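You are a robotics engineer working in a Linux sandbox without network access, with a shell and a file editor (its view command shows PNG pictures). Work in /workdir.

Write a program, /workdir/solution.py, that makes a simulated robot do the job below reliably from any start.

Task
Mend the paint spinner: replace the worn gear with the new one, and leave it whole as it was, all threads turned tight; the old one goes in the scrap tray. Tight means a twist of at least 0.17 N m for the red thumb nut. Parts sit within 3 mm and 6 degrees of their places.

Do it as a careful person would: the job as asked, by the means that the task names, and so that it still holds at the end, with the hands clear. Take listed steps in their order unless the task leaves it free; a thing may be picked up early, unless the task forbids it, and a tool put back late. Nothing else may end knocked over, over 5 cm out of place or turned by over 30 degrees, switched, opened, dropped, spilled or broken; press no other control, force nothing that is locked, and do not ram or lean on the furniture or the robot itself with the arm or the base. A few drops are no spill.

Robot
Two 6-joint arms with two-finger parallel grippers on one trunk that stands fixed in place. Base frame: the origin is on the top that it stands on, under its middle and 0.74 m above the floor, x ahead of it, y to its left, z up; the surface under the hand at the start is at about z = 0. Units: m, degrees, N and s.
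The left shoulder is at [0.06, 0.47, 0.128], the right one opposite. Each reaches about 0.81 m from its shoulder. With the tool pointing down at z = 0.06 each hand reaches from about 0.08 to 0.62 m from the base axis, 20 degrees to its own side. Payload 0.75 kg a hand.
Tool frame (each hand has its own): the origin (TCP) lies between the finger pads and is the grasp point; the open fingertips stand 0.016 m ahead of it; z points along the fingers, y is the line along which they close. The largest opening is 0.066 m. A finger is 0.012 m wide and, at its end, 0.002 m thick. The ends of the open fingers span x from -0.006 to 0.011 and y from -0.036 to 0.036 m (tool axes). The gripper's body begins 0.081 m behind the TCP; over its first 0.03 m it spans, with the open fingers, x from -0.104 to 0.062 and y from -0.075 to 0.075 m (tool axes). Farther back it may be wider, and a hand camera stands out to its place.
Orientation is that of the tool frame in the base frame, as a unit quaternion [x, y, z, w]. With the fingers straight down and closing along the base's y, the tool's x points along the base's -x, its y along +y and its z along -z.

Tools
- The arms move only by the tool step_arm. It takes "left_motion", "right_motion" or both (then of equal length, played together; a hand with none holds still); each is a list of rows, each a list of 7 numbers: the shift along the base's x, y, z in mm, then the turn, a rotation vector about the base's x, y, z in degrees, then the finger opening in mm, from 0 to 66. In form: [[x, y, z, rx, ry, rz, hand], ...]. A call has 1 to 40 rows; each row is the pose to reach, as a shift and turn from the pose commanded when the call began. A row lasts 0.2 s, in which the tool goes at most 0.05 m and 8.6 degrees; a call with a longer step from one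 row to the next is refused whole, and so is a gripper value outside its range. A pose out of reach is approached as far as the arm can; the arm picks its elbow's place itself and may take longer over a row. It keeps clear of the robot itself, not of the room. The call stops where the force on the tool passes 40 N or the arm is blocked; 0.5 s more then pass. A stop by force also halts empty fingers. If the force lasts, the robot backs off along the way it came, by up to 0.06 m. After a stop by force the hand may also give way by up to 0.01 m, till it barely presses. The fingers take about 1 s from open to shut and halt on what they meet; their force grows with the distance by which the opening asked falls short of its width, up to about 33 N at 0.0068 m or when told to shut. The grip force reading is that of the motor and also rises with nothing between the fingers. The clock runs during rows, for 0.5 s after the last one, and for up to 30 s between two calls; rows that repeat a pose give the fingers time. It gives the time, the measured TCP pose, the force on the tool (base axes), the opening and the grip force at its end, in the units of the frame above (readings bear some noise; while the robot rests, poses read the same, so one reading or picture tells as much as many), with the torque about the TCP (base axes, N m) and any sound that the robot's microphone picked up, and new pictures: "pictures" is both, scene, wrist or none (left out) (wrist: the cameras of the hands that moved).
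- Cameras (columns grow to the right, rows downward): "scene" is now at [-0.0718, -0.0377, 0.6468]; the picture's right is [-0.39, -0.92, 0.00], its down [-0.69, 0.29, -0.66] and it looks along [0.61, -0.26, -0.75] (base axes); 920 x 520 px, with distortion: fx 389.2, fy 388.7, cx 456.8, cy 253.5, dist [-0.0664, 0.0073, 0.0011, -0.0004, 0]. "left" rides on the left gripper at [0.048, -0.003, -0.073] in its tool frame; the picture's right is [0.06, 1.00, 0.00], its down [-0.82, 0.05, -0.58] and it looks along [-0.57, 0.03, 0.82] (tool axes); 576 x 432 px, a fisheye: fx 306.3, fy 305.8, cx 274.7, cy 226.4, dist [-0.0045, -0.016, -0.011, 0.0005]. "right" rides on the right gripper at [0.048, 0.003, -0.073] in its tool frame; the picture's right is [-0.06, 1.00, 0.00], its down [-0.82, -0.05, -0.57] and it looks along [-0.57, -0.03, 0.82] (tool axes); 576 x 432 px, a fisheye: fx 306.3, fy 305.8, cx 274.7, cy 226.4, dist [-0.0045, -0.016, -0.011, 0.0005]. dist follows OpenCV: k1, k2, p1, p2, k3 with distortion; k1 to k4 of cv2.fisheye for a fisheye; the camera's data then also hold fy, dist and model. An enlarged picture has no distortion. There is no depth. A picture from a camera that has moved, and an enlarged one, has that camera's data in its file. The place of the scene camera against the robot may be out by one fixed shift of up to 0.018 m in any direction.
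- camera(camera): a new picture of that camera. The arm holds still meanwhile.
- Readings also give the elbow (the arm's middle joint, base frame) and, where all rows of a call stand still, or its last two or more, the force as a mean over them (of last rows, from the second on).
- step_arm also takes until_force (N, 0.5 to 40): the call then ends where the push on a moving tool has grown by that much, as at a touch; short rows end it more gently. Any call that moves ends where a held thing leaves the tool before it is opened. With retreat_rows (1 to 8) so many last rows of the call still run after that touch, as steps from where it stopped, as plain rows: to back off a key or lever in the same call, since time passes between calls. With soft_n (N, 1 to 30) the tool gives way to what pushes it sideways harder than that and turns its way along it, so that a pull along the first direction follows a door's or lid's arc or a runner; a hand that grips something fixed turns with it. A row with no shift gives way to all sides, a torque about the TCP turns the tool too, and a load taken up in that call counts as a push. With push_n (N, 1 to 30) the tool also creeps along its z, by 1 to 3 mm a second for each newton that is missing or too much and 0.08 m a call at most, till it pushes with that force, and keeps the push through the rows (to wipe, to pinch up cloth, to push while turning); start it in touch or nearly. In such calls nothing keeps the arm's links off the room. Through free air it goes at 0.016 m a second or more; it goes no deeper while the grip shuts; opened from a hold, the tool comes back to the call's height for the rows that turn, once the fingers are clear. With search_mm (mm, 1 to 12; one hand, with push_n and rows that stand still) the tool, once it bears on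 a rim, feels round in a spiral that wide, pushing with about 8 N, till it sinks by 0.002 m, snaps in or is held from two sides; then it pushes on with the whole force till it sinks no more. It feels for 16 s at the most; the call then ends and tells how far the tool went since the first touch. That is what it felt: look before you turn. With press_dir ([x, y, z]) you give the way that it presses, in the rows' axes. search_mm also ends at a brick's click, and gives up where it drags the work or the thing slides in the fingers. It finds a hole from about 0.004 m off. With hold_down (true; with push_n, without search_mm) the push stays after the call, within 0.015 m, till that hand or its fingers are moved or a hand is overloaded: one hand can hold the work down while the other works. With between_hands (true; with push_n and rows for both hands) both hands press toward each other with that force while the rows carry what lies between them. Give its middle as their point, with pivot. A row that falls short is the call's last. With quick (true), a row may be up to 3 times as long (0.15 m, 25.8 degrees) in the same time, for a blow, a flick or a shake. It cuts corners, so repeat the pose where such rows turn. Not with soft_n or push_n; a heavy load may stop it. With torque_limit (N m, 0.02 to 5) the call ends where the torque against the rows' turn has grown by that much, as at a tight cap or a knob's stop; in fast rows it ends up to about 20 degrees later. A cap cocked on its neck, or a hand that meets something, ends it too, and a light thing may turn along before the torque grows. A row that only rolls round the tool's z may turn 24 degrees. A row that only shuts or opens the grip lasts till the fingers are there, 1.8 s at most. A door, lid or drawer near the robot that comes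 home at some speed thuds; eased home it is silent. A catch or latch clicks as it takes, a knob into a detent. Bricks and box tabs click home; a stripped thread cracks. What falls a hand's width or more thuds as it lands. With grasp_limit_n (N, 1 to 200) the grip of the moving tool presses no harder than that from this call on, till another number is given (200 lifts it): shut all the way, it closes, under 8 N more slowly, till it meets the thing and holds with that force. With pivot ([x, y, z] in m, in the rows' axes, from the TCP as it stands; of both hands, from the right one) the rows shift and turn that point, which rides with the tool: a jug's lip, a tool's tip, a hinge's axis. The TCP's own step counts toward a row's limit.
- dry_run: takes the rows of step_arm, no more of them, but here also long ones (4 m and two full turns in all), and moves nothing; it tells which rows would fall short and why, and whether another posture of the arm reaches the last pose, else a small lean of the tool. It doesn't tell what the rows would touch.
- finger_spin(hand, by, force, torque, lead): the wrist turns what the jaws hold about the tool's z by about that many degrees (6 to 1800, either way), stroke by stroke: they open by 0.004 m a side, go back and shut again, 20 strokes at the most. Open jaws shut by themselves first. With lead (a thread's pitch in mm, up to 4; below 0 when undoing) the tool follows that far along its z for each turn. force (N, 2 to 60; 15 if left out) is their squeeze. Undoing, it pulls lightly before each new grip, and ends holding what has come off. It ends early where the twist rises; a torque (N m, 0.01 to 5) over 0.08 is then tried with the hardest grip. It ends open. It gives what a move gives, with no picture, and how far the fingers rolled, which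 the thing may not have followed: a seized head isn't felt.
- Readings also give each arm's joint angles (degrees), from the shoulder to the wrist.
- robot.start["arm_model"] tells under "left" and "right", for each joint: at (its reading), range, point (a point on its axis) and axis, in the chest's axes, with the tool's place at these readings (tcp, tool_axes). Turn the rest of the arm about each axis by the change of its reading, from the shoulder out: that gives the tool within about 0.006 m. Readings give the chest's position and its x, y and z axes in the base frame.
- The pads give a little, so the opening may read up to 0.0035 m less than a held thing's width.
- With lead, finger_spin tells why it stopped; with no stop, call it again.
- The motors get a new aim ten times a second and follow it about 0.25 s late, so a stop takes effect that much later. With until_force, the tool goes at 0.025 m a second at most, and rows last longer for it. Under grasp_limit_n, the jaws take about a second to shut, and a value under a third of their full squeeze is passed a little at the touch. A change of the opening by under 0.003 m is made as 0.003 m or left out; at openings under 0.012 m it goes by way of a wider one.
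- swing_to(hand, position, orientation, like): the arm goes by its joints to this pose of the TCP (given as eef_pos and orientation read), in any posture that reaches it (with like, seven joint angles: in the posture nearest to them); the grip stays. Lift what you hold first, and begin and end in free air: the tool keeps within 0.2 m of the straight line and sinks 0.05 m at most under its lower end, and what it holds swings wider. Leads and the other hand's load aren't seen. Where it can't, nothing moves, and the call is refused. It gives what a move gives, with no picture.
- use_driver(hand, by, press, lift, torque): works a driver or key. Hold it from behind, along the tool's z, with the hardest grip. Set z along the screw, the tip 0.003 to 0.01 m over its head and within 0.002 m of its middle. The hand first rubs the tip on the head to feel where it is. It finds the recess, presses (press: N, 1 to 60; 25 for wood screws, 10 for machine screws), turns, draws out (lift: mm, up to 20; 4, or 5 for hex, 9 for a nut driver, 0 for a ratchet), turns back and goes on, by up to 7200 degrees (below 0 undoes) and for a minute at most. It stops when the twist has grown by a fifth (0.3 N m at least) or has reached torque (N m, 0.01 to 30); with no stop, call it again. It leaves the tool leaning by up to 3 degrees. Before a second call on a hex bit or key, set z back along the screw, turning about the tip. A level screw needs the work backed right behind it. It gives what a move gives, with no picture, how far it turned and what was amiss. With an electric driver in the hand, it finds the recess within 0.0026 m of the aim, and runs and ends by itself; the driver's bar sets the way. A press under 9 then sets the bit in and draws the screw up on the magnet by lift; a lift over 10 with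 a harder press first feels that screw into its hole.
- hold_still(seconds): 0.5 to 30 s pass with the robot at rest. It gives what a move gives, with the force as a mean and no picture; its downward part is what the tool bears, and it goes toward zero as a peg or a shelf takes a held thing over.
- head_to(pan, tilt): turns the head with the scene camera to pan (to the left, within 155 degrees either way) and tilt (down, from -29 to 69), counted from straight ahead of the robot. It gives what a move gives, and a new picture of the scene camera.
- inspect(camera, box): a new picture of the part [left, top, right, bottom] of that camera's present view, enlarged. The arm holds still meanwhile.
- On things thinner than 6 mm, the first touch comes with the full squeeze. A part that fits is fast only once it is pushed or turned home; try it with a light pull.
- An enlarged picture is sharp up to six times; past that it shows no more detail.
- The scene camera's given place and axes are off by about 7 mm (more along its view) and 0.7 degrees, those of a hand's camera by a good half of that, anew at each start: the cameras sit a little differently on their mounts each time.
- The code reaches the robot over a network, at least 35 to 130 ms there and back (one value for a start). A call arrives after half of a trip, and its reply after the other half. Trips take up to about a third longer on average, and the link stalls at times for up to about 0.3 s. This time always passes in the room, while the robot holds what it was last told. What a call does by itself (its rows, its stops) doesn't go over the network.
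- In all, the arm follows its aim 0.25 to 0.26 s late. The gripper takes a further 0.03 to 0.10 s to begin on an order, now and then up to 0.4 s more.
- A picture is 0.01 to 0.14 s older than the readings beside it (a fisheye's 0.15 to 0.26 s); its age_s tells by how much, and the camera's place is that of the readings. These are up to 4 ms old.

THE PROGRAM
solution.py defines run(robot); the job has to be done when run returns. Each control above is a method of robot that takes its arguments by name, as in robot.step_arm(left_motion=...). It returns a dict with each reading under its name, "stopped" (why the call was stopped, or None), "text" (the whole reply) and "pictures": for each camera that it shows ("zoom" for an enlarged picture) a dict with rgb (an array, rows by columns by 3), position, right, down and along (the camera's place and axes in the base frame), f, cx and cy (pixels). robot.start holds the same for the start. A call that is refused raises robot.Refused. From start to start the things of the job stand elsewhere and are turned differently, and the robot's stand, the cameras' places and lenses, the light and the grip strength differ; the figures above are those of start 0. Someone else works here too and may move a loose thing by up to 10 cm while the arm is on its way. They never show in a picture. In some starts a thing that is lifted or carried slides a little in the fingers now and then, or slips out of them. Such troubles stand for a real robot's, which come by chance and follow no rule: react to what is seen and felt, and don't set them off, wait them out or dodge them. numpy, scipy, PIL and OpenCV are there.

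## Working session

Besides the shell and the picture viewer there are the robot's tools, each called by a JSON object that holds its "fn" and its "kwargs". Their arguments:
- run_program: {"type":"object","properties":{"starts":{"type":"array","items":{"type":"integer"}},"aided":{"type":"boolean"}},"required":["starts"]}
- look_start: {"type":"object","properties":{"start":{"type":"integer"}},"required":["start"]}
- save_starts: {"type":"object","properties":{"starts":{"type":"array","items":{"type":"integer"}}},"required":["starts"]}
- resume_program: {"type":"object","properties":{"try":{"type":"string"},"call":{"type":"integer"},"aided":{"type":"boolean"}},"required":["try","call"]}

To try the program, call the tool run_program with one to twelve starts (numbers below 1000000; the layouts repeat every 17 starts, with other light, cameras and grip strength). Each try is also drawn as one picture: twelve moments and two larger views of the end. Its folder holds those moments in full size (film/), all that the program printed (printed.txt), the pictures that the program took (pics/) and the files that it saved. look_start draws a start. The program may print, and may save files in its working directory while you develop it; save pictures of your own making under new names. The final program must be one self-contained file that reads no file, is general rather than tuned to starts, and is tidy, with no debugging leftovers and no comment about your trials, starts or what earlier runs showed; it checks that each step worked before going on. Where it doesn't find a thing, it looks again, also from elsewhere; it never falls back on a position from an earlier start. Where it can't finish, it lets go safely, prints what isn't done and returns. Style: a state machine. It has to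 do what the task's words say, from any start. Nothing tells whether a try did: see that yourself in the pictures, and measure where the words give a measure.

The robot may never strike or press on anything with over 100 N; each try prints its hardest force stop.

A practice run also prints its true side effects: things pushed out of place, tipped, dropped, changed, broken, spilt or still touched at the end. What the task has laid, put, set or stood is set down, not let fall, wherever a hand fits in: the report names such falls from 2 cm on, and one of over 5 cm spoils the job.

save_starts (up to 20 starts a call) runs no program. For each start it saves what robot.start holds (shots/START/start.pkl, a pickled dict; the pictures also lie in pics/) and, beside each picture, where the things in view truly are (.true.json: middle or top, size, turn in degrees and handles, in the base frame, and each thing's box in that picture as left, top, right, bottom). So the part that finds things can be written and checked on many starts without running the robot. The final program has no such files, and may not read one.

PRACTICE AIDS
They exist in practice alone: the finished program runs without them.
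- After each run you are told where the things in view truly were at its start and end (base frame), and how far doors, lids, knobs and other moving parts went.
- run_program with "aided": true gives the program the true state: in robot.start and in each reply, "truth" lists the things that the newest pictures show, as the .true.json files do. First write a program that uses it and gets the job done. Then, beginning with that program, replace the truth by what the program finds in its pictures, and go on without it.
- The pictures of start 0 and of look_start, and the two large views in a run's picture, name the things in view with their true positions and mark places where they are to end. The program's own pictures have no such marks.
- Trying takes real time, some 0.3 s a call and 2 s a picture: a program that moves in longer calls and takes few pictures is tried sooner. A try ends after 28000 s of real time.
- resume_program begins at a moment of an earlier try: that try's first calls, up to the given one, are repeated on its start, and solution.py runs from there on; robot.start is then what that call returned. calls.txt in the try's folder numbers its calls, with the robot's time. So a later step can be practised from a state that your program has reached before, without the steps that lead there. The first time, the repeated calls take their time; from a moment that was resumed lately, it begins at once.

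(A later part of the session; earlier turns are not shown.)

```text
truly, at the start (base frame, m): paint spinner base middle [0.324, -0.063, 0.049], turned -41.0 degrees; new gear middle [0.406, -0.258, 0.019], turned -73.0 degrees; grey platter middle [0.324, -0.063, 0.068], turned -41.0 degrees; red thumb nut middle [0.324, -0.063, 0.085], turned -41.0 degrees; spinner scrap top [0.353, -0.366, 0.012], turned -90.0 degrees; brown work board middle [0.331, -0.091, 0.004], turned -90.0 degrees; scrap tray middle [0.353, -0.366, 0.021], turned -90.0 degrees; leaflet middle [0.624, -0.039, 0.133], turned -89.0 degrees
truly, at the end (base frame, m): paint spinner base middle [0.323, -0.064, 0.049], turned -41.0 degrees; new gear middle [0.349, -0.086, 0.036], turned 33.0 degrees; grey platter middle [0.323, -0.063, 0.068], turned 49.0 degrees; red thumb nut middle [0.323, -0.064, 0.085], turned 124.0 degrees; worn gear middle [0.353, -0.364, 0.023], turned -164.0 degrees; spinner scrap top [0.353, -0.366, 0.012], turned -90.0 degrees; scrap tray middle [0.353, -0.366, 0.021], turned -90.0 degrees; brown work board middle [0.331, -0.091, 0.004], turned -90.0 degrees
-1.8, 0.8] q7 33.9 tw 0.13
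[463 679s]     roll [318.3 -60.8  96. ] e [ 1.3   0.51  0.36  0.05 -0.16  0.6 ] w 22.4 F [-3.2, -6.0, 0.2] q7 46.1 tw 0.07
[464 679s]     roll [318.4 -61.2  96. ] e [ 1.39  0.12  0.42 -0.05  0.03  0.55] w 22.4 F [2.7, 2.8, -0.1] q7 58.0 tw 0.11
[465 680s]     roll [318.4 -61.8  95.8] e [ 1.39 -0.48  0.24 -0.02 -0.01  0.82] w 22.4 F [-0.3, -2.3, 0.8] q7 69.7 tw 0.14
[466 681s]     roll [318.3 -62.2  95.8] e [ 1.29 -0.87  0.3  -0.17  0.21  0.44] w 22.4 F [-1.5, -1.7, 0.4] q7 82.0 tw 0.14
[467 682s]     roll [317.9 -62.6  95.8] e [ 0.89 -1.27  0.34 -0.34  0.23  0.58] w 22.4 F [-1.0, -2.5, -0.2] q7 94.0 tw 0.14
[468 682s]     roll [317.6 -62.9  95.8] e [ 0.59 -1.57  0.38 -0.36  0.33  0.35] w 22.4 F [0.2, 0.3, -0.2] q7 106.1 tw 0.13
[469 683s]     roll [317.5 -63.   95.6] e [ 0.49 -1.67  0.22 -0.41  0.34  0.6 ] w 22.4 F [3.9, 4.7, 3.8] q7 117.9 tw 0.25
[470 684s]     roll [317.4 -63.1  95.7] e [ 0.39 -1.77  0.33 -0.52  0.4   0.71] w 22.4 F [3.3, 4.2, 3.1] q7 120.8 tw 0.31
[471 685s]     roll [317.3 -63.1  95.6] e [ 0.29 -1.77  0.24 -0.37  0.43  0.5 ] w 22.4 F [5.2, 5.0, 2.7] q7 124.0 tw 0.34
[472 686s]     roll [317.2 -63.1  95.6] e [ 0.19 -1.77  0.25 -0.38  0.44  0.7 ] w 22.4 F [4.8, 5.6, 2.7] q7 126.8 tw 0.33
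[473 686s]     roll [317.1 -63.1  95.6] e [ 0.1  -1.77  0.25 -0.47  0.34  0.52] w 22.4 F [4.8, 5.9, 3.4] q7 130.1 tw 0.38
[474 687s]     roll [317.  -63.1  95.6] e [-0.01 -1.77  0.27 -0.4   0.44  0.9 ] w 22.4 F [3.2, 3.8, 2.1] q7 132.6 tw 0.46
[475 688s]     roll [316.7 -62.9  95.6] e [-0.3  -1.57  0.27 -0.41  0.44  1.06] w 22.4 F [0.7, -0.2, 1.0] q7 135.5 tw 0.44
[477 690s]     grip [316.5 -62.8  95.6] e [-0.2   0.1   0.   -0.   -0.   -0.16] w 44.2 F [1.0, 0.7, 0.5] q7 135.7 tw 0.00
[478 691s]     move [315.4 -63.6 133.9] e [-1.25 -0.76  0.58 -0.26  0.4   0.11] w 44.2 F [-0.8, 0.3, 0.1]
[479 691s]   see platter m 1.00 [316.  -60.8  56.7] tilt [0. 0.] yaw -40.0 d [-2.2 -2.3  0.1] 0.1s
[480 691s]   see red nut m 0.93 [315.8 -61.1  77.1] tilt [ 0.1 -0. ] yaw -41.8 d [-1.8 -1.7 -1.2] 0.6s
The nut has taken a twist of 0.32 N m.
[480 691s] STATE PUT_BACK  real 2665
[481 697s]     move [319.1 -59.4 131.7] e [ 1.84 -0.75 -1.62 -0.4   0.24 -0.2 ] w 44.2 F [1.3, 1.2, -0.5]
[482 697s]   see platter m 1.00 [316.1 -60.7  56.6] tilt [-0.1 -0. ] yaw -40.1 d [ 0.1  0.  -0.1] 0.1s
[482 697s] STATE LEAVE  real 2677
[483 702s]     move [ 288.8 -459.6  230.7] e [-1.33  0.43  0.67 -0.06  0.53 -0.05] w 44.2 F [1.1, 1.8, 0.1]
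The spinner is mended.

start 74: the program ran to its end; ended at 884 s after 540 calls; force stops 0; side effects: none; picture: runs/027_start74/film.png
truly, at the start (base frame, m): paint spinner base middle [0.277, -0.009, 0.049], turned -58.0 degrees; new gear middle [0.416, -0.181, 0.019], turned -28.0 degrees; grey platter middle [0.277, -0.009, 0.068], turned -58.0 degrees; red thumb nut middle [0.277, -0.009, 0.085], turned -58.0 degrees; spinner scrap top [0.36, -0.306, 0.012], turned -88.0 degrees; brown work board middle [0.332, -0.032, 0.004], turned -88.0 degrees; scrap tray middle [0.36, -0.306, 0.021], turned -88.0 degrees; leaflet middle [0.62, -0.07, 0.133], turned -91.0 degrees
truly, at the end (base frame, m): paint spinner base middle [0.276, -0.01, 0.049], turned -58.0 degrees; new gear middle [0.294, -0.039, 0.036], turned 59.0 degrees; orange gear bridge middle [0.276, -0.01, 0.053], turned -58.0 degrees; grey platter middle [0.276, -0.011, 0.068], turned 2.0 degrees; red thumb nut middle [0.276, -0.01, 0.085], turned 5.0 degrees; worn gear middle [0.36, -0.306, 0.023], turned -172.0 degrees; spinner scrap top [0.36, -0.306, 0.012], turned -88.0 degrees; scrap tray middle [0.36, -0.306, 0.021], turned -88.0 degrees; brown work board middle [0.332, -0.032, 0.004], turned -88.0 degrees
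[519 854s]     roll [279.5 -10.2  96.3] e [-1.49  1.4   1.59  0.42  0.15  0.64] w 22.9 F [3.7, 7.0, 0.4] q7 118.4 tw 0.14
[520 855s]     roll [279.8 -10.   96.3] e [-1.19  1.6   1.63  0.53  0.07  0.51] w 22.9 F [3.7, 6.4, -1.5] q7 130.5 tw 0.11
[521 856s]     roll [279.9  -9.6  96.4] e [-1.09  2.01  1.76  0.37  0.03  0.79] w 22.9 F [2.9, 6.5, 0.1] q7 142.3 tw 0.22
[522 857s]     roll [280.   -9.7  96.6] e [-0.99  1.91  1.88  0.43 -0.12  0.37] w 22.5 F [-2.7, -4.3, -0.2] q7 145.8 tw 0.14
[523 858s]     roll [280.2 -10.1  96.5] e [-0.79  1.51  1.81  0.32 -0.18  1.02] w 22.5 F [0.2, 0.0, 0.2] q7 157.1 tw 0.24
[524 858s]     roll [280.1 -10.4  96.4] e [-0.89  1.21  1.81  0.12 -0.08  0.77] w 22.3 F [-1.8, -4.7, -0.2] q7 160.4 tw 0.31
[525 860s]     grip [280.5 -10.6  96.5] e [-0.49  1.02  1.83  0.18 -0.33  0.77] w 34.2 F [0.7, 0.5, 0.5] q7 160.4 tw 0.06
[526 863s]     roll [279.6 -10.7  96.6] e [-1.39  0.91  2.    0.11  0.05 -0.88] w 34.2 F [-0.5, -0.7, -1.9] q7 -159.0 tw -0.02
[527 865s]     grip [280.6 -10.8  96.5] e [-0.39  0.8   1.9   0.11  0.04 -0.26] w 22.7 F [-0.3, 1.7, 0.3] q7 -159.7 tw -0.06
[528 866s]     roll [280.8 -10.7  96.5] e [-0.19  0.91  1.93  0.23 -0.16  0.53] w 22.5 F [-2.9, -5.4, -0.4] q7 -157.4 tw 0.19
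[529 866s]     roll [280.3 -11.   96.6] e [-0.69  0.61  2.04 -0.02  0.    1.1 ] w 22.3 F [-4.5, -7.4, -0.8] q7 -146.0 tw 0.41
[530 867s]     roll [280.4 -10.9  96.6] e [-0.59  0.71  2.06  0.15 -0.07  1.02] w 22.3 F [1.0, 1.8, 0.6] q7 -142.9 tw 0.41
[531 868s]     roll [280.6 -10.8  96.5] e [-0.39  0.81  1.97  0.1  -0.19  0.74] w 22.3 F [1.3, 3.2, 0.7] q7 -139.6 tw 0.44
[533 870s]     grip [280.7 -10.9  96.8] e [ 0.1  -0.1   0.21  0.02 -0.11 -0.11] w 44.3 F [-0.9, 0.9, -2.1] q7 -139.4 tw 0.04
[534 872s]     move [281.6 -10.8 137.2] e [ 1.03 -0.02  2.97  0.11  0.02 -0.09] w 44.3 F [-2.6, -2.6, -1.5]
[535 872s]   see platter m 0.99 [279.8 -12.   57.8] tilt [-0.1  0.1] yaw -58.3 d [-0.  -0.2 -0. ] 0.1s
[536 872s]   see red nut m 0.87 [280.2 -11.5  78.5] tilt [-0.1  0.1] yaw -62.2 d [ 0.  -0.1 -1.8] 0.2s
The nut has taken a twist of 0.31 N m.
[536 872s] STATE PUT_BACK  real 3447
[538 879s]     move [280.6  -7.9 135.6] e [-0.23  1.61  1.28 -0.04  0.03 -0.04] w 44.3 F [1.6, 3.7, -0.1]
[539 879s]   see platter m 0.82 [279.8 -11.7  57.7] tilt [-0.1  0.2] yaw -58.3 d [ 0.   0.3 -0.1] 0.1s
[539 879s] STATE LEAVE  real 3463
[540 884s]     move [ 290.7 -462.2  232.9] e [ 0.77 -2.23  2.86  0.03 -0.09 -0.63] w 44.3 F [2.0, 0.0, 0.6]
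The spinner is mended.

start 75: the program ran to its end; ended at 802 s after 548 calls; force stops 0; side effects: none; picture: runs/027_start75/film.png
truly, at the start (base frame, m): paint spinner base middle [0.361, 0.034, 0.049], turned -102.0 degrees; new gear middle [0.402, -0.108, 0.019], turned -93.0 degrees; grey platter middle [0.361, 0.034, 0.068], turned -102.0 degrees; red thumb nut middle [0.361, 0.034, 0.085], turned -102.0 degrees; spinner scrap top [0.273, -0.183, 0.012], turned 12.0 degrees; scrap tray middle [0.273, -0.183, 0.021], turned 12.0 degrees; brown work board middle [0.337, -0.05, 0.004], turned -91.0 degrees; leaflet middle [0.631, -0.05, 0.133], turned -90.0 degrees
truly, at the end (base frame, m): paint spinner base middle [0.352, 0.034, 0.049], turned -105.0 degrees; new gear middle [0.344, 0.001, 0.036], turned -65.0 degrees; orange gear bridge middle [0.352, 0.035, 0.053], turned -105.0 degrees; grey platter middle [0.352, 0.035, 0.068], turned -105.0 degrees; red thumb nut middle [0.352, 0.034, 0.085], turned -12.0 degrees; worn gear middle [0.273, -0.184, 0.023], turned -130.0 degrees; spinner scrap top [0.273, -0.183, 0.012], turned 12.0 degrees; scrap tray middle [0.273, -0.183, 0.021], turned 12.0 degrees; brown work board middle [0.338, -0.05, 0.004], turned -91.0 degrees
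1.23] w 22.4 F [-1.8, -5.0, -0.7] q7 105.9 tw 0.39
[526 768s]     grip [262.4  -4.2  98.6] e [-1.12 -1.09  1.99 -0.4   0.27 -0.07] w 44.3 F [-1.7, -5.7, -3.1] q7 106.0 tw -0.06
[527 770s]     move [263.2  -3.5 138.5] e [-0.28 -0.44  5.94  0.19 -0.15 -0.06] w 44.3 F [-2.2, -4.5, -1.3]
[528 770s]   see platter m 1.00 [264.4  -3.3  55.8] tilt [ 0. -0.] yaw -107.5 d [ 0.3 -2.3  0.1] 0.1s
[529 770s]   see red nut m 0.95 [264.3  -3.6  76.5] tilt [ 0.2 -0.1] yaw -101.9 d [-0.2 -1.9 -1.9] 0.2s
The nut has taken a twist of 0.26 N m.
[529 770s] STATE PUT_BACK  real 3014
[530 775s]     move [265.3  -1.4 137.2] e [-0.08 -0.41  4.66  0.37 -0.21  0.35] w 44.3 F [-0.1, 0.6, -0.6]
[531 775s]   see platter m 1.00 [264.4  -3.2  56. ] tilt [-0. -0.] yaw -107.4 d [0.  0.1 0.1] 0.1s
[532 777s]     move [257.8 -14.4 134. ] e [ 0.23  0.64  3.14  0.1  -0.17 -0.07] w 53.4 F [1.4, 3.7, -0.4]
[533 781s]     settle [265.4  -3.6 104.3] e [ 0.85 -0.92  4.09  0.28 -0.18 -0.08] w 53.4 F [0.6, 0.3, -0.8]
[534 781s]   see platter m 0.97 [264.2  -3.5  56.1] tilt [-0. -0.] yaw -107.6 d [-0.2 -0.3  0.1] 0.1s
[535 782s]     press [264.7  -5.5  83.9] e [ 0.61 -1.81  0.07 -0.31  0.12  0.01] w 53.4 F [-3.2, -7.6, -0.3]
[536 783s]     press [264.7  -5.5  83.6] e [ 0.66 -1.73  0.86 -0.2   0.07  0.01] w 53.4 F [-1.9, -4.2, 1.4]
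[538 786s]     grip [263.2  -5.3  84.1] e [-1.44  0.21  0.5  -0.12  0.23 -0.13] w 30.8 F [1.4, 4.5, -0.2] q7 7.9 tw -0.07
[539 788s]     press [288.1  12.6  83.7] e [-25.33   6.07   0.11  -0.9    1.54   2.16] w 30.7 F [-15.5, -17.1, 2.4]
[540 789s]     press [312.7  27.5  83.5] e [-27.1    6.18  -0.06  -0.82   1.72   2.63] w 30.7 F [-19.0, -20.5, 3.5]
[541 791s]     press [340.1  41.6  83.6] e [-26.43   9.77   0.04  -0.44   1.46   2.6 ] w 30.7 F [-17.2, -16.5, 0.7]
[542 792s]     press [345.8  43.1  83.8] e [-33.26  13.33   0.23  -0.35   1.69   3.1 ] w 30.8 F [-19.7, -17.2, 1.2]
[544 794s]     grip [345.3  42.   83.2] e [-0.53 -1.17 -0.63 -0.45  0.27  0.06] w 52.7 F [-2.1, -3.8, -2.7] q7 -3.5 tw 0.07
[545 795s]     move [345.3  42.2 138.9] e [-0.54 -0.92  6.37  0.12 -0.25  0.02] w 52.7 F [-0.4, -1.4, -0.8]
[546 797s]     move [342.   32.  134.3] e [ 0.98 -0.86  3.31  0.15 -0.11  0.12] w 52.7 F [2.2, 2.2, 1.2]
[547 797s]   see platter m 1.00 [345.9  43.7  56. ] tilt [-0.1 -0.1] yaw -103.5 d [-0.2 -1.2  0.2] 0.1s
[547 797s] STATE LEAVE  real 3163
[548 802s]     move [ 290.4 -460.5  232.3] e [ 0.12 -0.37  2.33  0.09  0.06  0.17] w 52.7 F [-3.8, 0.5, -3.0]
The spinner is mended.

start 76: the program ran to its end; ended at 805 s after 543 calls; force stops 0; side effects: none; picture: runs/027_start76/film.png
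truly, at the start (base frame, m): paint spinner base middle [0.308, -0.044, 0.049], turned -92.0 degrees; new gear middle [0.435, -0.018, 0.019], turned 69.0 degrees; grey platter middle [0.308, -0.044, 0.068], turned -92.0 degrees; red thumb nut middle [0.308, -0.044, 0.085], turned -92.0 degrees; spinner scrap top [0.335, -0.288, 0.012], turned -36.0 degrees; brown work board middle [0.349, -0.055, 0.004], turned -89.0 degrees; scrap tray middle [0.335, -0.288, 0.021], turned -36.0 degrees; leaflet middle [0.617, -0.047, 0.133], turned -90.0 degrees
truly, at the end (base frame, m): paint spinner base middle [0.308, -0.045, 0.049], turned -93.0 degrees; new gear middle [0.307, -0.079, 0.036], turned 127.0 degrees; orange gear bridge middle [0.309, -0.045, 0.053], turned -93.0 degrees; grey platter middle [0.309, -0.044, 0.068], turned -63.0 degrees; red thumb nut middle [0.308, -0.045, 0.085], turned -47.0 degrees; worn gear middle [0.335, -0.287, 0.023], turned -150.0 degrees; spinner scrap top [0.335, -0.288, 0.012], turned -36.0 degrees; scrap tray middle [0.335, -0.288, 0.021], turned -36.0 degrees
 tw 0.16
[522 777s]     roll [314.  -46.6  97.3] e [ 1.02 -1.51  1.27 -0.23  0.01  0.38] w 23.5 F [2.1, 3.3, 0.5] q7 118.5 tw 0.14
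[523 777s]     roll [313.8 -46.9  97.3] e [ 0.82 -1.82  1.3  -0.25  0.07  0.49] w 23.5 F [3.8, 5.4, 0.4] q7 130.4 tw 0.16
[524 778s]     roll [313.5 -46.9  97.4] e [ 0.52 -1.82  1.43 -0.17  0.08  0.51] w 23.2 F [3.2, 3.7, -0.5] q7 142.3 tw 0.19
[525 779s]     roll [313.4 -46.7  97.4] e [ 0.42 -1.62  1.46 -0.18  0.17  0.76] w 22.5 F [1.4, 2.0, 0.7] q7 154.1 tw 0.29
[526 780s]     roll [313.3 -46.8  97.4] e [ 0.32 -1.72  1.47 -0.14  0.2   0.59] w 22.3 F [1.0, 0.1, 0.0] q7 157.2 tw 0.33
[527 780s]     roll [313.3 -46.6  97.4] e [ 0.32 -1.52  1.48 -0.19  0.15  0.49] w 22.3 F [-0.7, -3.1, 0.3] q7 160.4 tw 0.33
[528 782s]     grip [313.4 -46.5  97.6] e [ 0.42 -1.41  1.68 -0.28  0.08  0.33] w 34.5 F [-0.8, -4.3, -2.1] q7 160.6 tw 0.12
[529 785s]     roll [313.8 -46.2  98. ] e [ 0.82 -1.11  2.1  -0.1  -0.03 -0.98] w 34.5 F [-0.3, 0.8, -2.3] q7 -159.1 tw -0.10
[530 786s]     grip [313.5 -45.8  98.1] e [ 0.51 -0.71  2.2   0.    0.   -0.25] w 22.8 F [4.3, 5.9, -0.7] q7 -159.8 tw -0.08
[531 787s]     roll [313.6 -45.6  98.1] e [ 0.62 -0.51  2.22  0.18 -0.06  0.43] w 22.5 F [-1.0, -1.6, 0.6] q7 -157.5 tw 0.16
[532 788s]     roll [313.1 -45.8  98.1] e [ 0.11 -0.71  2.24  0.06  0.05  0.95] w 22.3 F [1.4, 1.3, 0.8] q7 -146.0 tw 0.46
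[533 788s]     roll [313.2 -45.7  98.1] e [ 0.21 -0.61  2.25 -0.01  0.04  1.16] w 22.3 F [2.1, 1.8, -0.6] q7 -143.2 tw 0.41
[534 789s]     roll [313.4 -45.6  98.1] e [ 0.41 -0.51  2.26  0.04 -0.05  1.01] w 22.3 F [5.9, 8.6, 2.7] q7 -140.0 tw 0.46
[536 792s]     grip [313.4 -45.6  98.1] e [ 0.   -0.    0.    0.    0.   -0.23] w 44.4 F [0.3, 1.1, -0.3] q7 -139.8 tw -0.00
[537 794s]     move [312.7 -45.5 141. ] e [-0.68  0.09  6.09  0.47 -0.05 -0.16] w 44.4 F [-1.0, -0.2, 1.3]
[538 794s]   see platter m 0.97 [313.2 -45.5  58.6] tilt [ 0.1 -0. ] yaw -93.1 d [-0.2 -1.   0. ] 0.1s
[539 794s]   see red nut m 0.92 [313.5 -45.9  79.3] tilt [-0. -0.] yaw -93.5 d [-0.4 -1.  -1.6] 0.2s
The nut has taken a twist of 0.32 N m.
[539 794s] STATE PUT_BACK  real 3190
[541 800s]     move [315.6 -43.3 136.5] e [ 1.    0.1   1.67  0.13 -0.12 -0.09] w 44.4 F [6.0, 9.6, 1.5]
[542 800s]   see platter m 0.75 [313.3 -44.7  58.5] tilt [-0.1  0.1] yaw -93.0 d [ 0.   0.8 -0.2] 0.1s
[542 800s] STATE LEAVE  real 3205
[543 805s]     move [ 289.5 -460.6  233.6] e [-0.7  -0.51  3.65 -0.09 -0.12 -0.33] w 44.4 F [0.4, 0.5, 0.7]
The spinner is mended.

start 77: the program ran to its end; ended at 783 s after 541 calls; force stops 0; side effects: none; picture: runs/027_start77/film.png
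truly, at the start (base frame, m): paint spinner base middle [0.377, 0.034, 0.049], turned -76.0 degrees; new gear middle [0.352, -0.132, 0.019], turned 94.0 degrees; grey platter middle [0.377, 0.034, 0.068], turned -76.0 degrees; red thumb nut middle [0.377, 0.034, 0.085], turned -76.0 degrees; spinner scrap top [0.249, -0.232, 0.012], turned -21.0 degrees; brown work board middle [0.328, -0.039, 0.004], turned -94.0 degrees; scrap tray middle [0.249, -0.232, 0.021], turned -21.0 degrees; leaflet middle [0.617, -0.047, 0.133], turned -90.0 degrees
truly, at the end (base frame, m): paint spinner base middle [0.374, 0.036, 0.049], turned -77.0 degrees; new gear middle [0.381, 0.002, 0.036], turned 152.0 degrees; orange gear bridge middle [0.374, 0.036, 0.053], turned -77.0 degrees; grey platter middle [0.374, 0.035, 0.068], turned -47.0 degrees; red thumb nut middle [0.374, 0.036, 0.085], turned 59.0 degrees; worn gear middle [0.248, -0.232, 0.023], turned -132.0 degrees; spinner scrap top [0.249, -0.232, 0.012], turned -21.0 degrees; scrap tray middle [0.249, -0.232, 0.021], turned -21.0 degrees; brown work board middle [0.328, -0.039, 0.004], turned -94.0 degrees
.49  0.12  0.1   1.16] w 22.3 F [3.1, 5.2, -0.4] q7 123.9 tw 0.49
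[519 749s]     grip [281.8 -25.3 100.4] e [ 0.  -0.2  0.2  0.  -0.  -0.1] w 44.4 F [2.2, 3.3, -1.5] q7 124.0 tw 0.01
[520 751s]     move [281.6 -25.1 141.1] e [-0.24 -0.03  5.16  0.3   0.08 -0.16] w 44.4 F [-0.9, -2.1, -1.8]
[521 751s]   see platter m 1.00 [282.8 -26.5  59.4] tilt [-0.  -0.1] yaw -80.6 d [ 0.2 -0.7 -0.2] 0.1s
[522 751s]   see red nut m 0.95 [282.7 -25.8  80. ] tilt [ 0.2 -0.1] yaw -81.4 d [-0.3 -0.7 -1.8] 0.2s
The nut has taken a twist of 0.32 N m.
[522 751s] STATE PUT_BACK  real 3082
[523 756s]     move [285.5 -23.9 138.2] e [ 1.58  0.38  2.27  0.19 -0.01 -0.26] w 44.4 F [3.9, 7.9, 0.8]
[524 756s]   see platter m 1.00 [282.7 -26.8  59.5] tilt [-0.  0.] yaw -80.6 d [-0.1 -0.3  0.1] 0.1s
[525 758s]     move [275.2 -40.5 138. ] e [ 1.08 -0.55  4.24  0.26  0.05 -0.12] w 53.3 F [1.2, 2.2, -0.8]
[526 762s]     settle [281.8 -27.8 108.5] e [-0.75 -1.14  4.77 -0.04  0.14 -0.22] w 53.3 F [-2.0, -3.8, -2.2]
[527 762s]   see platter m 0.98 [282.5 -26.1  59.5] tilt [0.1 0. ] yaw -80.6 d [-0.1  0.8 -0. ] 0.1s
[528 763s]     press [281.5 -27.2  88.1] e [-0.57  0.46  0.91  0.03  0.21 -0.13] w 53.3 F [-1.5, -3.4, 0.7]
[529 764s]     press [281.8 -26.6  87. ] e [-0.22  1.21  1.75  0.31  0.02 -0.22] w 53.3 F [-2.7, -1.0, 1.9]
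[531 767s]     grip [281.6 -27.4  85.8] e [-0.18 -0.81 -1.22 -0.27  0.23  0.  ] w 30.7 F [0.1, 0.7, 0.7] q7 8.5 tw -0.01
[532 769s]     press [307.   -9.9  85.2] e [-21.96   4.13  -1.81  -1.09   1.4    1.57] w 30.7 F [-15.3, -16.7, 1.8]
[533 770s]     press [331.4   7.4  85.2] e [-23.38   5.4   -1.85  -1.21   1.45   1.64] w 30.7 F [-17.3, -17.9, 1.4]
[534 771s]     press [357.6  24.   85.1] e [-23.57   8.    -1.89  -0.88   1.37   1.88] w 30.7 F [-17.9, -17.8, 1.1]
[535 773s]     press [379.6  32.2  85.2] e [-23.6   10.76  -1.83  -0.62   1.26   1.97] w 30.7 F [-16.9, -14.8, 0.1]
[537 774s]     grip [379.   31.5  85.2] e [-0.59 -0.71 -0.02 -0.28  0.23  0.  ] w 52.8 F [0.1, 0.7, -2.2] q7 -2.1 tw -0.01
[538 776s]     move [381.3  33.6 139. ] e [ 1.72  1.43  3.03  0.24 -0.27  0.11] w 52.8 F [5.9, 9.8, 2.7]
[539 778s]     move [374.   18.6 135.6] e [ 2.05 -0.45  1.97 -0.06 -0.1  -0.16] w 52.8 F [3.4, 6.1, 0.2]
[540 778s]   see platter m 1.00 [379.4  31.9  59.1] tilt [ 0.1 -0. ] yaw -77.6 d [-0.5 -1.5  0.3] 0.1s
[540 778s] STATE LEAVE  real 3235
[541 783s]     move [ 289.2 -460.4  230.6] e [-0.88 -0.32  0.61  0.11  0.19 -0.23] w 52.8 F [-2.8, 0.1, -2.3]
The spinner is mended.

start 78: the program ran to its end; ended at 846 s after 540 calls; force stops 0; side effects: none; picture: runs/027_start78/film.png
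truly, at the start (base frame, m): paint spinner base middle [0.271, -0.068, 0.049], turned -88.0 degrees; new gear middle [0.429, -0.192, 0.019], turned -115.0 degrees; orange gear bridge middle [0.271, -0.068, 0.053], turned -88.0 degrees; grey platter middle [0.271, -0.068, 0.068], turned -88.0 degrees; red thumb nut middle [0.271, -0.068, 0.085], turned -88.0 degrees; worn gear middle [0.272, -0.102, 0.036], turned -88.0 degrees; spinner scrap top [0.363, -0.376, 0.012], turned -87.0 degrees; scrap tray middle [0.363, -0.376, 0.021], turned -87.0 degrees; brown work board middle [0.328, -0.103, 0.004], turned -87.0 degrees; leaflet middle [0.623, -0.054, 0.133], turned -91.0 degrees
truly, at the end (base frame, m): paint spinner base middle [0.271, -0.071, 0.049], turned -90.0 degrees; new gear middle [0.271, -0.105, 0.036], turned -67.0 degrees; orange gear bridge middle [0.27, -0.071, 0.053], turned -90.0 degrees; grey platter middle [0.27, -0.071, 0.068], turned -60.0 degrees; red thumb nut middle [0.271, -0.071, 0.085], turned -22.0 degrees; worn gear middle [0.362, -0.375, 0.023], turned -165.0 degrees; spinner scrap top [0.363, -0.376, 0.012], turned -87.0 degrees; scrap tray middle [0.363, -0.376, 0.021], turned -87.0 degrees; brown work board middle [0.328, -0.103, 0.004], turned -87.0 degrees
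 roll [264.7 -70.6  96.7] e [-0.7  -2.77  0.36 -0.5   0.44  0.41] w 22.2 F [-2.2, -3.8, -0.3] q7 166.1 tw 0.17
[521 820s]     grip [265.4 -69.3  96.8] e [ 0.01 -1.38  0.52 -0.14  0.14  0.31] w 34.3 F [0.2, -1.5, 0.7] q7 166.3 tw 0.04
[522 823s]     roll [265.3 -68.9  97.2] e [-0.09 -0.98  0.93 -0.09  0.21 -0.83] w 34.3 F [-0.1, -0.1, -0.9] q7 -159.3 tw -0.05
[523 824s]     grip [265.1 -68.8  97.2] e [-0.29 -0.89  0.92 -0.04  0.11 -0.21] w 23.8 F [-0.1, -0.6, -0.8] q7 -159.9 tw -0.10
[524 825s]     roll [265.1 -68.8  97.2] e [-0.29 -0.89  0.93 -0.05  0.1   0.36] w 23.8 F [-1.0, -2.0, -0.1] q7 -157.4 tw 0.11
[525 826s]     roll [265.1 -68.7  97.1] e [-0.29 -0.79  0.87 -0.12  0.2   0.68] w 23.8 F [-1.4, -3.6, -0.3] q7 -145.8 tw 0.15
[526 827s]     roll [265.1 -68.7  97.1] e [-0.29 -0.79  0.9  -0.06  0.21  0.56] w 23.8 F [-2.0, -2.9, 0.3] q7 -133.7 tw 0.17
[527 828s]     roll [265.1 -68.7  97.1] e [-0.29 -0.79  0.93 -0.1   0.19  0.96] w 23.8 F [1.1, -0.3, 0.2] q7 -122.0 tw 0.22
[528 829s]     roll [265.  -68.6  97.1] e [-0.39 -0.7   0.96 -0.15  0.07  1.26] w 23.8 F [-1.7, -4.5, 0.1] q7 -110.2 tw 0.37
[529 830s]     roll [265.  -68.6  97.1] e [-0.39 -0.71  0.96 -0.19 -0.05  0.92] w 23.8 F [-0.6, -1.4, -0.6] q7 -106.8 tw 0.36
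[530 830s]     roll [265.  -68.6  97.2] e [-0.39 -0.71  1.07 -0.21 -0.05  1.03] w 23.8 F [-1.8, -4.4, 0.2] q7 -103.9 tw 0.41
[531 831s]     roll [264.9 -68.6  97.2] e [-0.49 -0.71  1.08 -0.22 -0.05  1.36] w 24.0 F [-1.9, -3.4, -0.8] q7 -101.2 tw 0.45
[532 832s]     roll [264.3 -68.4  97.2] e [-1.09 -0.51  1.09 -0.11  0.04  1.1 ] w 24.0 F [-1.3, -4.4, 0.5] q7 -98.0 tw 0.42
[534 834s]     grip [263.6 -68.5  97.5] e [-0.71 -0.09  0.33 -0.18  0.27 -0.22] w 46.0 F [0.4, -0.5, -0.3] q7 -97.8 tw 0.01
[535 836s]     move [263.1 -69.6 137.7] e [-1.19 -1.25  3.08  0.26  0.1  -0.1 ] w 46.0 F [2.5, 4.0, 1.4]
[536 836s]   see platter m 1.00 [264.9 -69.   58.4] tilt [ 0.  -0.1] yaw -89.3 d [-0.4 -2.5  0. ] 0.1s
[537 836s]   see red nut m 0.95 [265.2 -68.7  79.2] tilt [-0.1  0. ] yaw -88.2 d [-0.8 -2.3 -0.9] 0.6s
The nut has taken a twist of 0.29 N m.
[537 836s] STATE PUT_BACK  real 3215
[538 841s]     move [264.6 -67.  138.4] e [-1.42 -0.11  3.77  0.2  -0.36  0.36] w 46.0 F [2.9, 5.9, 2.1]
[539 841s]   see platter m 0.99 [264.7 -69.2  58.2] tilt [-0.1  0. ] yaw -89.3 d [-0.2 -0.2 -0.2] 0.1s
[539 841s] STATE LEAVE  real 3227
[540 846s]     move [ 287.1 -458.5  230.8] e [-2.92  1.43  0.78  0.26  0.45  0.17] w 46.0 F [0.1, 1.7, -0.8]
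The spinner is mended.

start 79: the program ran to its end; ended at 824 s after 570 calls; force stops 0; side effects: none; picture: runs/027_start79/film.png
truly, at the start (base frame, m): paint spinner base middle [0.361, 0.011, 0.049], turned -115.0 degrees; new gear middle [0.336, -0.131, 0.019], turned 173.0 degrees; grey platter middle [0.361, 0.011, 0.068], turned -115.0 degrees; red thumb nut middle [0.361, 0.011, 0.085], turned -115.0 degrees; spinner scrap top [0.304, -0.275, 0.012], turned 174.0 degrees; scrap tray middle [0.304, -0.275, 0.021], turned 174.0 degrees; brown work board middle [0.347, -0.029, 0.004], turned -91.0 degrees; leaflet middle [0.624, -0.05, 0.133], turned -92.0 degrees
truly, at the end (base frame, m): paint spinner base middle [0.352, 0.011, 0.049], turned -123.0 degrees; new gear middle [0.333, -0.017, 0.036], turned 174.0 degrees; orange gear bridge middle [0.352, 0.012, 0.053], turned -124.0 degrees; grey platter middle [0.352, 0.012, 0.068], turned -123.0 degrees; red thumb nut middle [0.352, 0.011, 0.085], turned -98.0 degrees; worn gear middle [0.304, -0.273, 0.023], turned -144.0 degrees; spinner scrap top [0.304, -0.275, 0.012], turned 174.0 degrees; scrap tray middle [0.304, -0.275, 0.021], turned 174.0 degrees; brown work board middle [0.347, -0.029, 0.004], turned -91.0 degrees
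w 22.4 F [0.4, -2.6, 0.6] q7 -134.1 tw 0.46
[547 789s]     roll [276.  -20.1  96. ] e [ 2.66 -2.32  2.05 -0.26 -0.01  0.93] w 22.4 F [-0.3, -2.7, -0.1] q7 -131.2 tw 0.52
[549 790s]     grip [276.  -22.4  96.5] e [-0.02 -2.3   0.49 -0.7   0.04 -0.19] w 44.4 F [-1.0, -5.0, -4.1] q7 -131.0 tw 0.02
[550 792s]     move [275.4 -21.9 138.3] e [-0.59 -1.8   4.9  -0.1   0.03 -0.24] w 44.4 F [-0.2, -1.6, -1.7]
[551 792s]   see platter m 1.00 [275.1 -20.7  56.8] tilt [ 0.1 -0. ] yaw -120.1 d [ 0.7 -5.4 -0.4] 0.5s
[552 792s]   see red nut m 0.93 [275.1 -21.   77.5] tilt [-0.2 -0.1] yaw -121.3 d [ 0.9 -5.6 -1.6] 0.6s
The nut has taken a twist of 0.32 N m.
[552 792s] STATE PUT_BACK  real 3268
[553 799s]     move [276.4 -20.  135.5] e [ 0.08 -1.51  2.11 -0.09 -0.05 -0.19] w 44.4 F [-2.2, -3.7, -2.9]
[554 799s]   see platter m 1.00 [275.4 -20.8  56.7] tilt [-0.1  0. ] yaw -120.0 d [ 0.2 -0.  -0.1] 0.2s
[555 800s]     move [271.1 -28.3 134.9] e [ 0.15 -0.46  2.23  0.26 -0.1  -0.16] w 53.6 F [2.3, 2.4, -1.2]
[556 804s]     settle [277.2 -18.9 105.2] e [ 1.09  0.38  4.27  0.28 -0.42 -0.06] w 53.6 F [3.1, 4.6, -0.1]
[557 804s]   see platter m 1.00 [275.5 -20.5  56.7] tilt [-0. -0.] yaw -120.1 d [0.2 0.2 0. ] 0.2s
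[558 805s]     press [274.7 -20.   87.5] e [-0.81  0.36  3.04  0.08  0.07 -0.06] w 53.6 F [-0.2, 0.6, 3.2]
[559 806s]     press [274.7 -20.4  83.5] e [-0.72  0.29  3.09  0.29  0.02 -0.14] w 53.6 F [-0.8, 0.9, 3.3]
[561 809s]     grip [274.8 -21.2  82.5] e [ 0.09 -0.8  -1.04 -0.26 -0.03  0.14] w 31.6 F [0.8, 3.1, 0.1] q7 6.4 tw -0.03
[562 811s]     press [297.6  -4.3  82.3] e [-26.4    5.16  -1.25  -0.83   1.74   1.99] w 31.6 F [-16.2, -15.6, 1.4]
[563 812s]     press [325.    8.9  81.9] e [-23.83   5.05  -1.64  -0.91   1.59   1.95] w 31.6 F [-16.2, -16.3, 0.4]
[564 814s]     press [347.1  22.9  82. ] e [-27.64   8.92  -1.5   -0.78   1.46   2.11] w 31.6 F [-18.7, -17.8, 0.6]
[566 815s]     grip [346.8  21.4  81.7] e [-0.39 -1.49 -0.32 -0.21  0.15 -0.05] w 53.6 F [0.4, 2.3, -1.5] q7 -1.7 tw 0.00
[567 817s]     move [347.6  22.6 134.2] e [ 0.42 -0.29  0.76  0.17 -0.14 -0.06] w 53.6 F [5.7, 7.8, 2.1]
[568 819s]     move [343.3  13.  134. ] e [-0.86 -2.52  1.38 -0.07  0.08 -0.06] w 53.6 F [-3.2, -4.0, -0.9]
[569 819s]   see platter m 1.00 [346.5  21.8  56.8] tilt [-0.   0.1] yaw -122.3 d [-0.7 -1.6  0.6] 0.1s
[569 819s] STATE LEAVE  real 3390
[570 824s]     move [ 287.7 -458.4  230.4] e [-2.34  1.47  0.37 -0.11  0.46  0.14] w 53.6 F [3.5, 0.5, 1.8]
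The spinner is mended.

start 80: the program ran to its end; ended at 776 s after 537 calls; force stops 0; side effects: none; picture: runs/027_start80/film.png
truly, at the start (base frame, m): paint spinner base middle [0.301, -0.031, 0.049], turned -61.0 degrees; new gear middle [0.338, -0.251, 0.019], turned -6.0 degrees; grey platter middle [0.301, -0.031, 0.068], turned -61.0 degrees; red thumb nut middle [0.301, -0.031, 0.085], turned -61.0 degrees; spinner scrap top [0.348, -0.362, 0.012], turned -89.0 degrees; brown work board middle [0.325, -0.088, 0.004], turned -89.0 degrees; scrap tray middle [0.348, -0.362, 0.021], turned -89.0 degrees; leaflet middle [0.606, -0.089, 0.133], turned -89.0 degrees
truly, at the end (base frame, m): paint spinner base middle [0.297, -0.031, 0.049], turned -59.0 degrees; new gear middle [0.315, -0.06, 0.036], turned 76.0 degrees; orange gear bridge middle [0.298, -0.032, 0.053], turned -59.0 degrees; grey platter middle [0.298, -0.031, 0.068], turned 1.0 degrees; red thumb nut middle [0.297, -0.031, 0.085], turned 2.0 degrees; worn gear middle [0.348, -0.361, 0.023], turned 180.0 degrees; spinner scrap top [0.348, -0.362, 0.012], turned -89.0 degrees; scrap tray middle [0.348, -0.362, 0.021], turned -89.0 degrees; brown work board middle [0.325, -0.088, 0.004], turned -89.0 degrees
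 q7 142.2 tw 0.10
[516 749s]     roll [297.6 -37.2  97.5] e [0.47 0.2  0.97 0.01 0.12 0.69] w 22.4 F [0.8, 2.8, 0.0] q7 154.2 tw 0.29
[517 750s]     roll [297.7 -37.2  97.7] e [0.57 0.2  1.18 0.04 0.05 0.86] w 22.4 F [6.0, 8.5, 1.5] q7 157.1 tw 0.27
[518 751s]     roll [297.7 -37.4  97.7] e [ 0.59  0.    1.22 -0.09 -0.02  0.77] w 22.3 F [3.2, 4.5, -0.3] q7 160.2 tw 0.32
[519 752s]     grip [297.8 -37.2  97.7] e [ 0.67  0.2   1.19  0.08 -0.04  0.45] w 34.3 F [2.9, 5.6, -0.4] q7 160.5 tw 0.07
[520 755s]     roll [297.  -38.1  98.1] e [-0.11 -0.7   1.62 -0.19  0.16 -0.5 ] w 34.3 F [-1.5, -3.3, -3.3] q7 -159.5 tw -0.07
[521 756s]     grip [297.  -38.3  98.5] e [-0.11 -0.91  2.02 -0.2   0.18  0.  ] w 22.7 F [-4.2, -4.9, 0.0] q7 -160.1 tw -0.07
[522 757s]     roll [297.3 -38.   98.5] e [ 0.19 -0.61  2.03 -0.17  0.13  0.79] w 22.6 F [0.7, 2.4, 1.1] q7 -157.8 tw 0.24
[523 758s]     roll [297.4 -37.8  98.5] e [ 0.29 -0.4   2.04 -0.14  0.07  1.  ] w 22.3 F [2.9, 2.7, 0.9] q7 -155.0 tw 0.35
[524 758s]     roll [297.4 -37.8  98.5] e [ 0.31 -0.4   2.07 -0.21 -0.04  0.99] w 22.3 F [1.6, 1.9, -0.5] q7 -151.9 tw 0.37
[525 759s]     roll [297.4 -37.8  98.5] e [ 0.29 -0.4   2.05 -0.1   0.03  0.91] w 22.3 F [-1.5, -3.5, 0.2] q7 -148.9 tw 0.32
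[526 760s]     roll [297.5 -37.8  98.5] e [ 0.39 -0.4   2.06 -0.1   0.07  1.04] w 22.3 F [-0.9, -3.9, -0.3] q7 -146.1 tw 0.38
[527 761s]     roll [297.6 -37.6  98.6] e [ 0.49 -0.2   2.16 -0.07  0.    1.09] w 22.3 F [1.7, 2.4, 0.1] q7 -143.1 tw 0.40
[528 762s]     roll [297.8 -37.4  98.6] e [ 0.7   0.    2.17 -0.04 -0.07  1.28] w 22.3 F [3.8, 3.7, 1.4] q7 -140.3 tw 0.46
[530 763s]     grip [297.6 -37.8  98.8] e [-0.19 -0.41  0.22 -0.14  0.09 -0.01] w 44.3 F [0.6, 0.5, -2.4] q7 -140.3 tw -0.10
[531 765s]     move [297.8 -36.8 138.7] e [-0.02  0.63  4.01  0.33 -0.08  0.16] w 44.3 F [3.9, 7.4, 0.5]
[532 765s]   see platter m 1.00 [297.6 -37.   58.4] tilt [-0.1  0. ] yaw -59.5 d [0.1 0.  0.1] 0.1s
[533 765s]   see red nut m 0.90 [297.8 -37.5  79.1] tilt [-0.3  0.3] yaw -65.4 d [ 0.2  0.  -1.3] 0.2s
The nut has taken a twist of 0.31 N m.
[533 765s] STATE PUT_BACK  real 3016
[535 772s]     move [298.5 -33.7 137.3] e [-0.17  1.13  2.69  0.1   0.06  0.45] w 44.3 F [3.4, 6.7, 1.5]
[536 772s]   see platter m 0.92 [297.5 -37.   58.3] tilt [-0.1  0.1] yaw -59.4 d [-0.1  0.  -0.1] 0.1s
[536 772s] STATE LEAVE  real 3030
[537 776s]     move [ 289.8 -458.5  232.2] e [-0.25  1.38  2.15  0.02  0.06 -0.09] w 44.3 F [0.1, -1.1, -0.8]
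The spinner is mended.

start 82: the program ran to its end; ended at 771 s after 542 calls; force stops 0; side effects: none; picture: runs/027_start82/film.png
truly, at the start (base frame, m): paint spinner base middle [0.363, -0.027, 0.049], turned -69.0 degrees; new gear middle [0.356, -0.191, 0.019], turned 104.0 degrees; grey platter middle [0.363, -0.027, 0.068], turned -69.0 degrees; red thumb nut middle [0.363, -0.027, 0.085], turned -69.0 degrees; spinner scrap top [0.313, -0.327, 0.012], turned 4.0 degrees; brown work board middle [0.322, -0.083, 0.004], turned -87.0 degrees; scrap tray middle [0.313, -0.327, 0.021], turned 4.0 degrees; leaflet middle [0.617, -0.043, 0.133], turned -93.0 degrees
truly, at the end (base frame, m): paint spinner base middle [0.357, -0.028, 0.049], turned -85.0 degrees; new gear middle [0.36, -0.062, 0.036], turned 162.0 degrees; orange gear bridge middle [0.357, -0.028, 0.053], turned -85.0 degrees; grey platter middle [0.358, -0.028, 0.068], turned -55.0 degrees; red thumb nut middle [0.357, -0.028, 0.085], turned -34.0 degrees; worn gear middle [0.313, -0.327, 0.023], turned -154.0 degrees; spinner scrap top [0.313, -0.327, 0.012], turned 4.0 degrees; scrap tray middle [0.313, -0.327, 0.021], turned 4.0 degrees; brown work board middle [0.322, -0.083, 0.004], turned -87.0 degrees
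.89] w 22.4 F [6.3, 6.3, 3.3] q7 -107.0 tw 0.43
[519 738s]     roll [318.1 -55.4  98.2] e [ 2.3  -1.9   0.95 -0.47 -0.09  0.65] w 22.5 F [3.4, 3.8, -0.5] q7 -103.8 tw 0.37
[520 739s]     roll [318.4 -55.7  98.3] e [ 2.61 -2.2   0.96 -0.37 -0.09  0.97] w 22.6 F [1.8, 2.0, 0.7] q7 -101.2 tw 0.44
[522 741s]     grip [318.3 -56.2  98.3] e [-0.1  -0.5   0.09 -0.22  0.04 -0.22] w 44.6 F [1.2, 3.8, -1.5] q7 -100.9 tw -0.05
[523 742s]     move [318.  -56.8 135.8] e [-0.34 -1.17  1.47 -0.44  0.1  -0.24] w 44.6 F [-2.0, -2.5, -1.6]
[524 742s]   see platter m 1.00 [315.9 -54.9  57.9] tilt [-0.1 -0. ] yaw -85.9 d [ 0.1 -1.4  0.1] 0.1s
[525 742s]   see red nut m 0.93 [315.6 -55.3  78.4] tilt [ 0. -0.] yaw -81.7 d [-0.2 -2.  -2.2] 0.5s
The nut has taken a twist of 0.28 N m.
[525 742s] STATE PUT_BACK  real 3093
[526 748s]     move [317.9 -52.2 135.5] e [ 0.86  0.55  1.11 -0.03  0.14 -0.14] w 44.6 F [4.4, 9.0, 2.2]
[527 748s]   see platter m 0.98 [315.6 -54.8  57.8] tilt [-0.  0.] yaw -85.9 d [-0.3  0.1 -0.1] 0.1s
[528 749s]     move [316.8 -54.3 136.2] e [ 0.51 -0.75  1.84 -0.16  0.11 -0.24] w 53.6 F [0.4, 1.5, 0.6]
[529 753s]     settle [317.4 -52.5 102.9] e [-0.09 -0.65  0.95 -0.31  0.33 -0.19] w 53.6 F [2.7, 5.2, -0.3]
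[530 753s]   see platter m 0.98 [315.6 -54.6  57.9] tilt [0.  0.1] yaw -85.9 d [0.  0.2 0.1] 0.1s
[531 754s]     press [317.2 -52.8  86.7] e [ 0.31  0.02  1.19 -0.07  0.01 -0.21] w 53.6 F [-2.1, -3.0, 1.7]
[532 755s]     press [316.5 -53.6  84. ] e [-0.29 -0.61  0.69 -0.27  0.18 -0.21] w 53.6 F [-1.8, -4.2, 0.7]
[534 758s]     grip [315.6 -54.7  84.1] e [-0.9  -1.09  0.09 -0.31  0.35  0.  ] w 31.2 F [1.2, 3.6, -0.1] q7 2.7 tw -0.05
[535 759s]     press [340.4 -35.3  83.9] e [-18.08   3.45  -0.13  -1.18   1.55   1.27] w 31.2 F [-17.3, -16.7, 1.7]
[536 760s]     press [358.1 -23.9  83.5] e [-20.36   5.02  -0.53  -1.28   1.74   1.59] w 31.2 F [-18.5, -19.3, 1.5]
[538 762s]     grip [357.3 -25.2  83.4] e [-0.8  -1.3  -0.01 -0.26  0.25  0.1 ] w 53.2 F [-0.7, -1.8, -0.8] q7 -1.4 tw -0.04
[539 764s]     move [358.3 -24.1 134.7] e [ 0.2  -0.2   0.37  0.02  0.08  0.12] w 53.2 F [2.9, 6.0, -0.1]
[540 766s]     move [359.3 -22.9 134.3] e [-0.78 -1.17 -0.01 -0.39  0.38 -0.09] w 53.2 F [-1.5, -2.9, -2.7]
[541 766s]   see platter m 0.98 [356.9 -25.   57.4] tilt [0.1 0. ] yaw -84.6 d [-0.5 -0.7  0.1] 0.1s
[541 766s] STATE LEAVE  real 3199
[542 771s]     move [ 289.9 -460.3  231.6] e [-0.37 -0.29  1.64 -0.24  0.29 -0.1 ] w 53.2 F [1.6, 0.9, 0.3]
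The spinner is mended.
```

```bash
cd /workdir; cp -r src src_027b; for d in runs/027_*; do echo "== $d"; grep -v '^\[' $d/printed.txt; grep '!!' $d/printed.txt | cut -c1-200 | head -8; done; ls runs/027_start71 | grep -v -E '^(v0|ck)'
```

```text
== runs/027_start70
PICK: stopped in row 14 (right hand): the held thing left the tool; the commanded pose is now the measured one
PARK: stopped in row 6 (right hand): the held thing left the tool; the commanded pose is now the measured one
The nut has taken a twist of 0.29 N m.
The spinner is mended.
[118 177s] !! step_arm stopped in row 14 (right hand): the held thing left the tool; the commanded pose is now the measured one [] {}
[156 233s] !! step_arm stopped in row 6 (right hand): the held thing left the tool; the commanded pose is now the measured one [] {}
== runs/027_start71
The nut has taken a twist of 0.31 N m.
The spinner is mended.
== runs/027_start72
PICK: stopped in row 6 (right hand): the held thing left the tool; the commanded pose is now the measured one
PICK: the platter is not where it should be
The nut has taken a twist of 0.30 N m.
The spinner is mended.
[152 232s] !! step_arm stopped in row 6 (right hand): the held thing left the tool; the commanded pose is now the measured one [] {}
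== runs/027_start73
The nut has taken a twist of 0.32 N m.
The spinner is mended.
== runs/027_start74
The nut has taken a twist of 0.31 N m.
The spinner is mended.
== runs/027_start75
The nut has taken a twist of 0.26 N m.
The spinner is mended.
== runs/027_start76
FIT: the red nut missed its pin
The nut has taken a twist of 0.32 N m.
The spinner is mended.
== runs/027_start77
The nut has taken a twist of 0.32 N m.
The spinner is mended.
== runs/027_start78
PICK: the black gear is not where it should be
The nut has taken a twist of 0.29 N m.
The spinner is mended.
== runs/027_start79
PARK: stopped in row 6 (right hand): the held thing left the tool; the commanded pose is now the measured one
PICK: the new gear is not where it should be
The nut has taken a twist of 0.32 N m.
The spinner is mended.
[184 282s] !! step_arm stopped in row 6 (right hand): the held thing left the tool; the commanded pose is now the measured one [] {}
== runs/027_start80
FIT: the black gear missed its pin
The nut has taken a twist of 0.31 N m.
The spinner is mended.
== runs/027_start82
The nut has taken a twist of 0.28 N m.
The spinner is mended.
calls.txt
film
film.png
pics
printed.txt
solution.py
```

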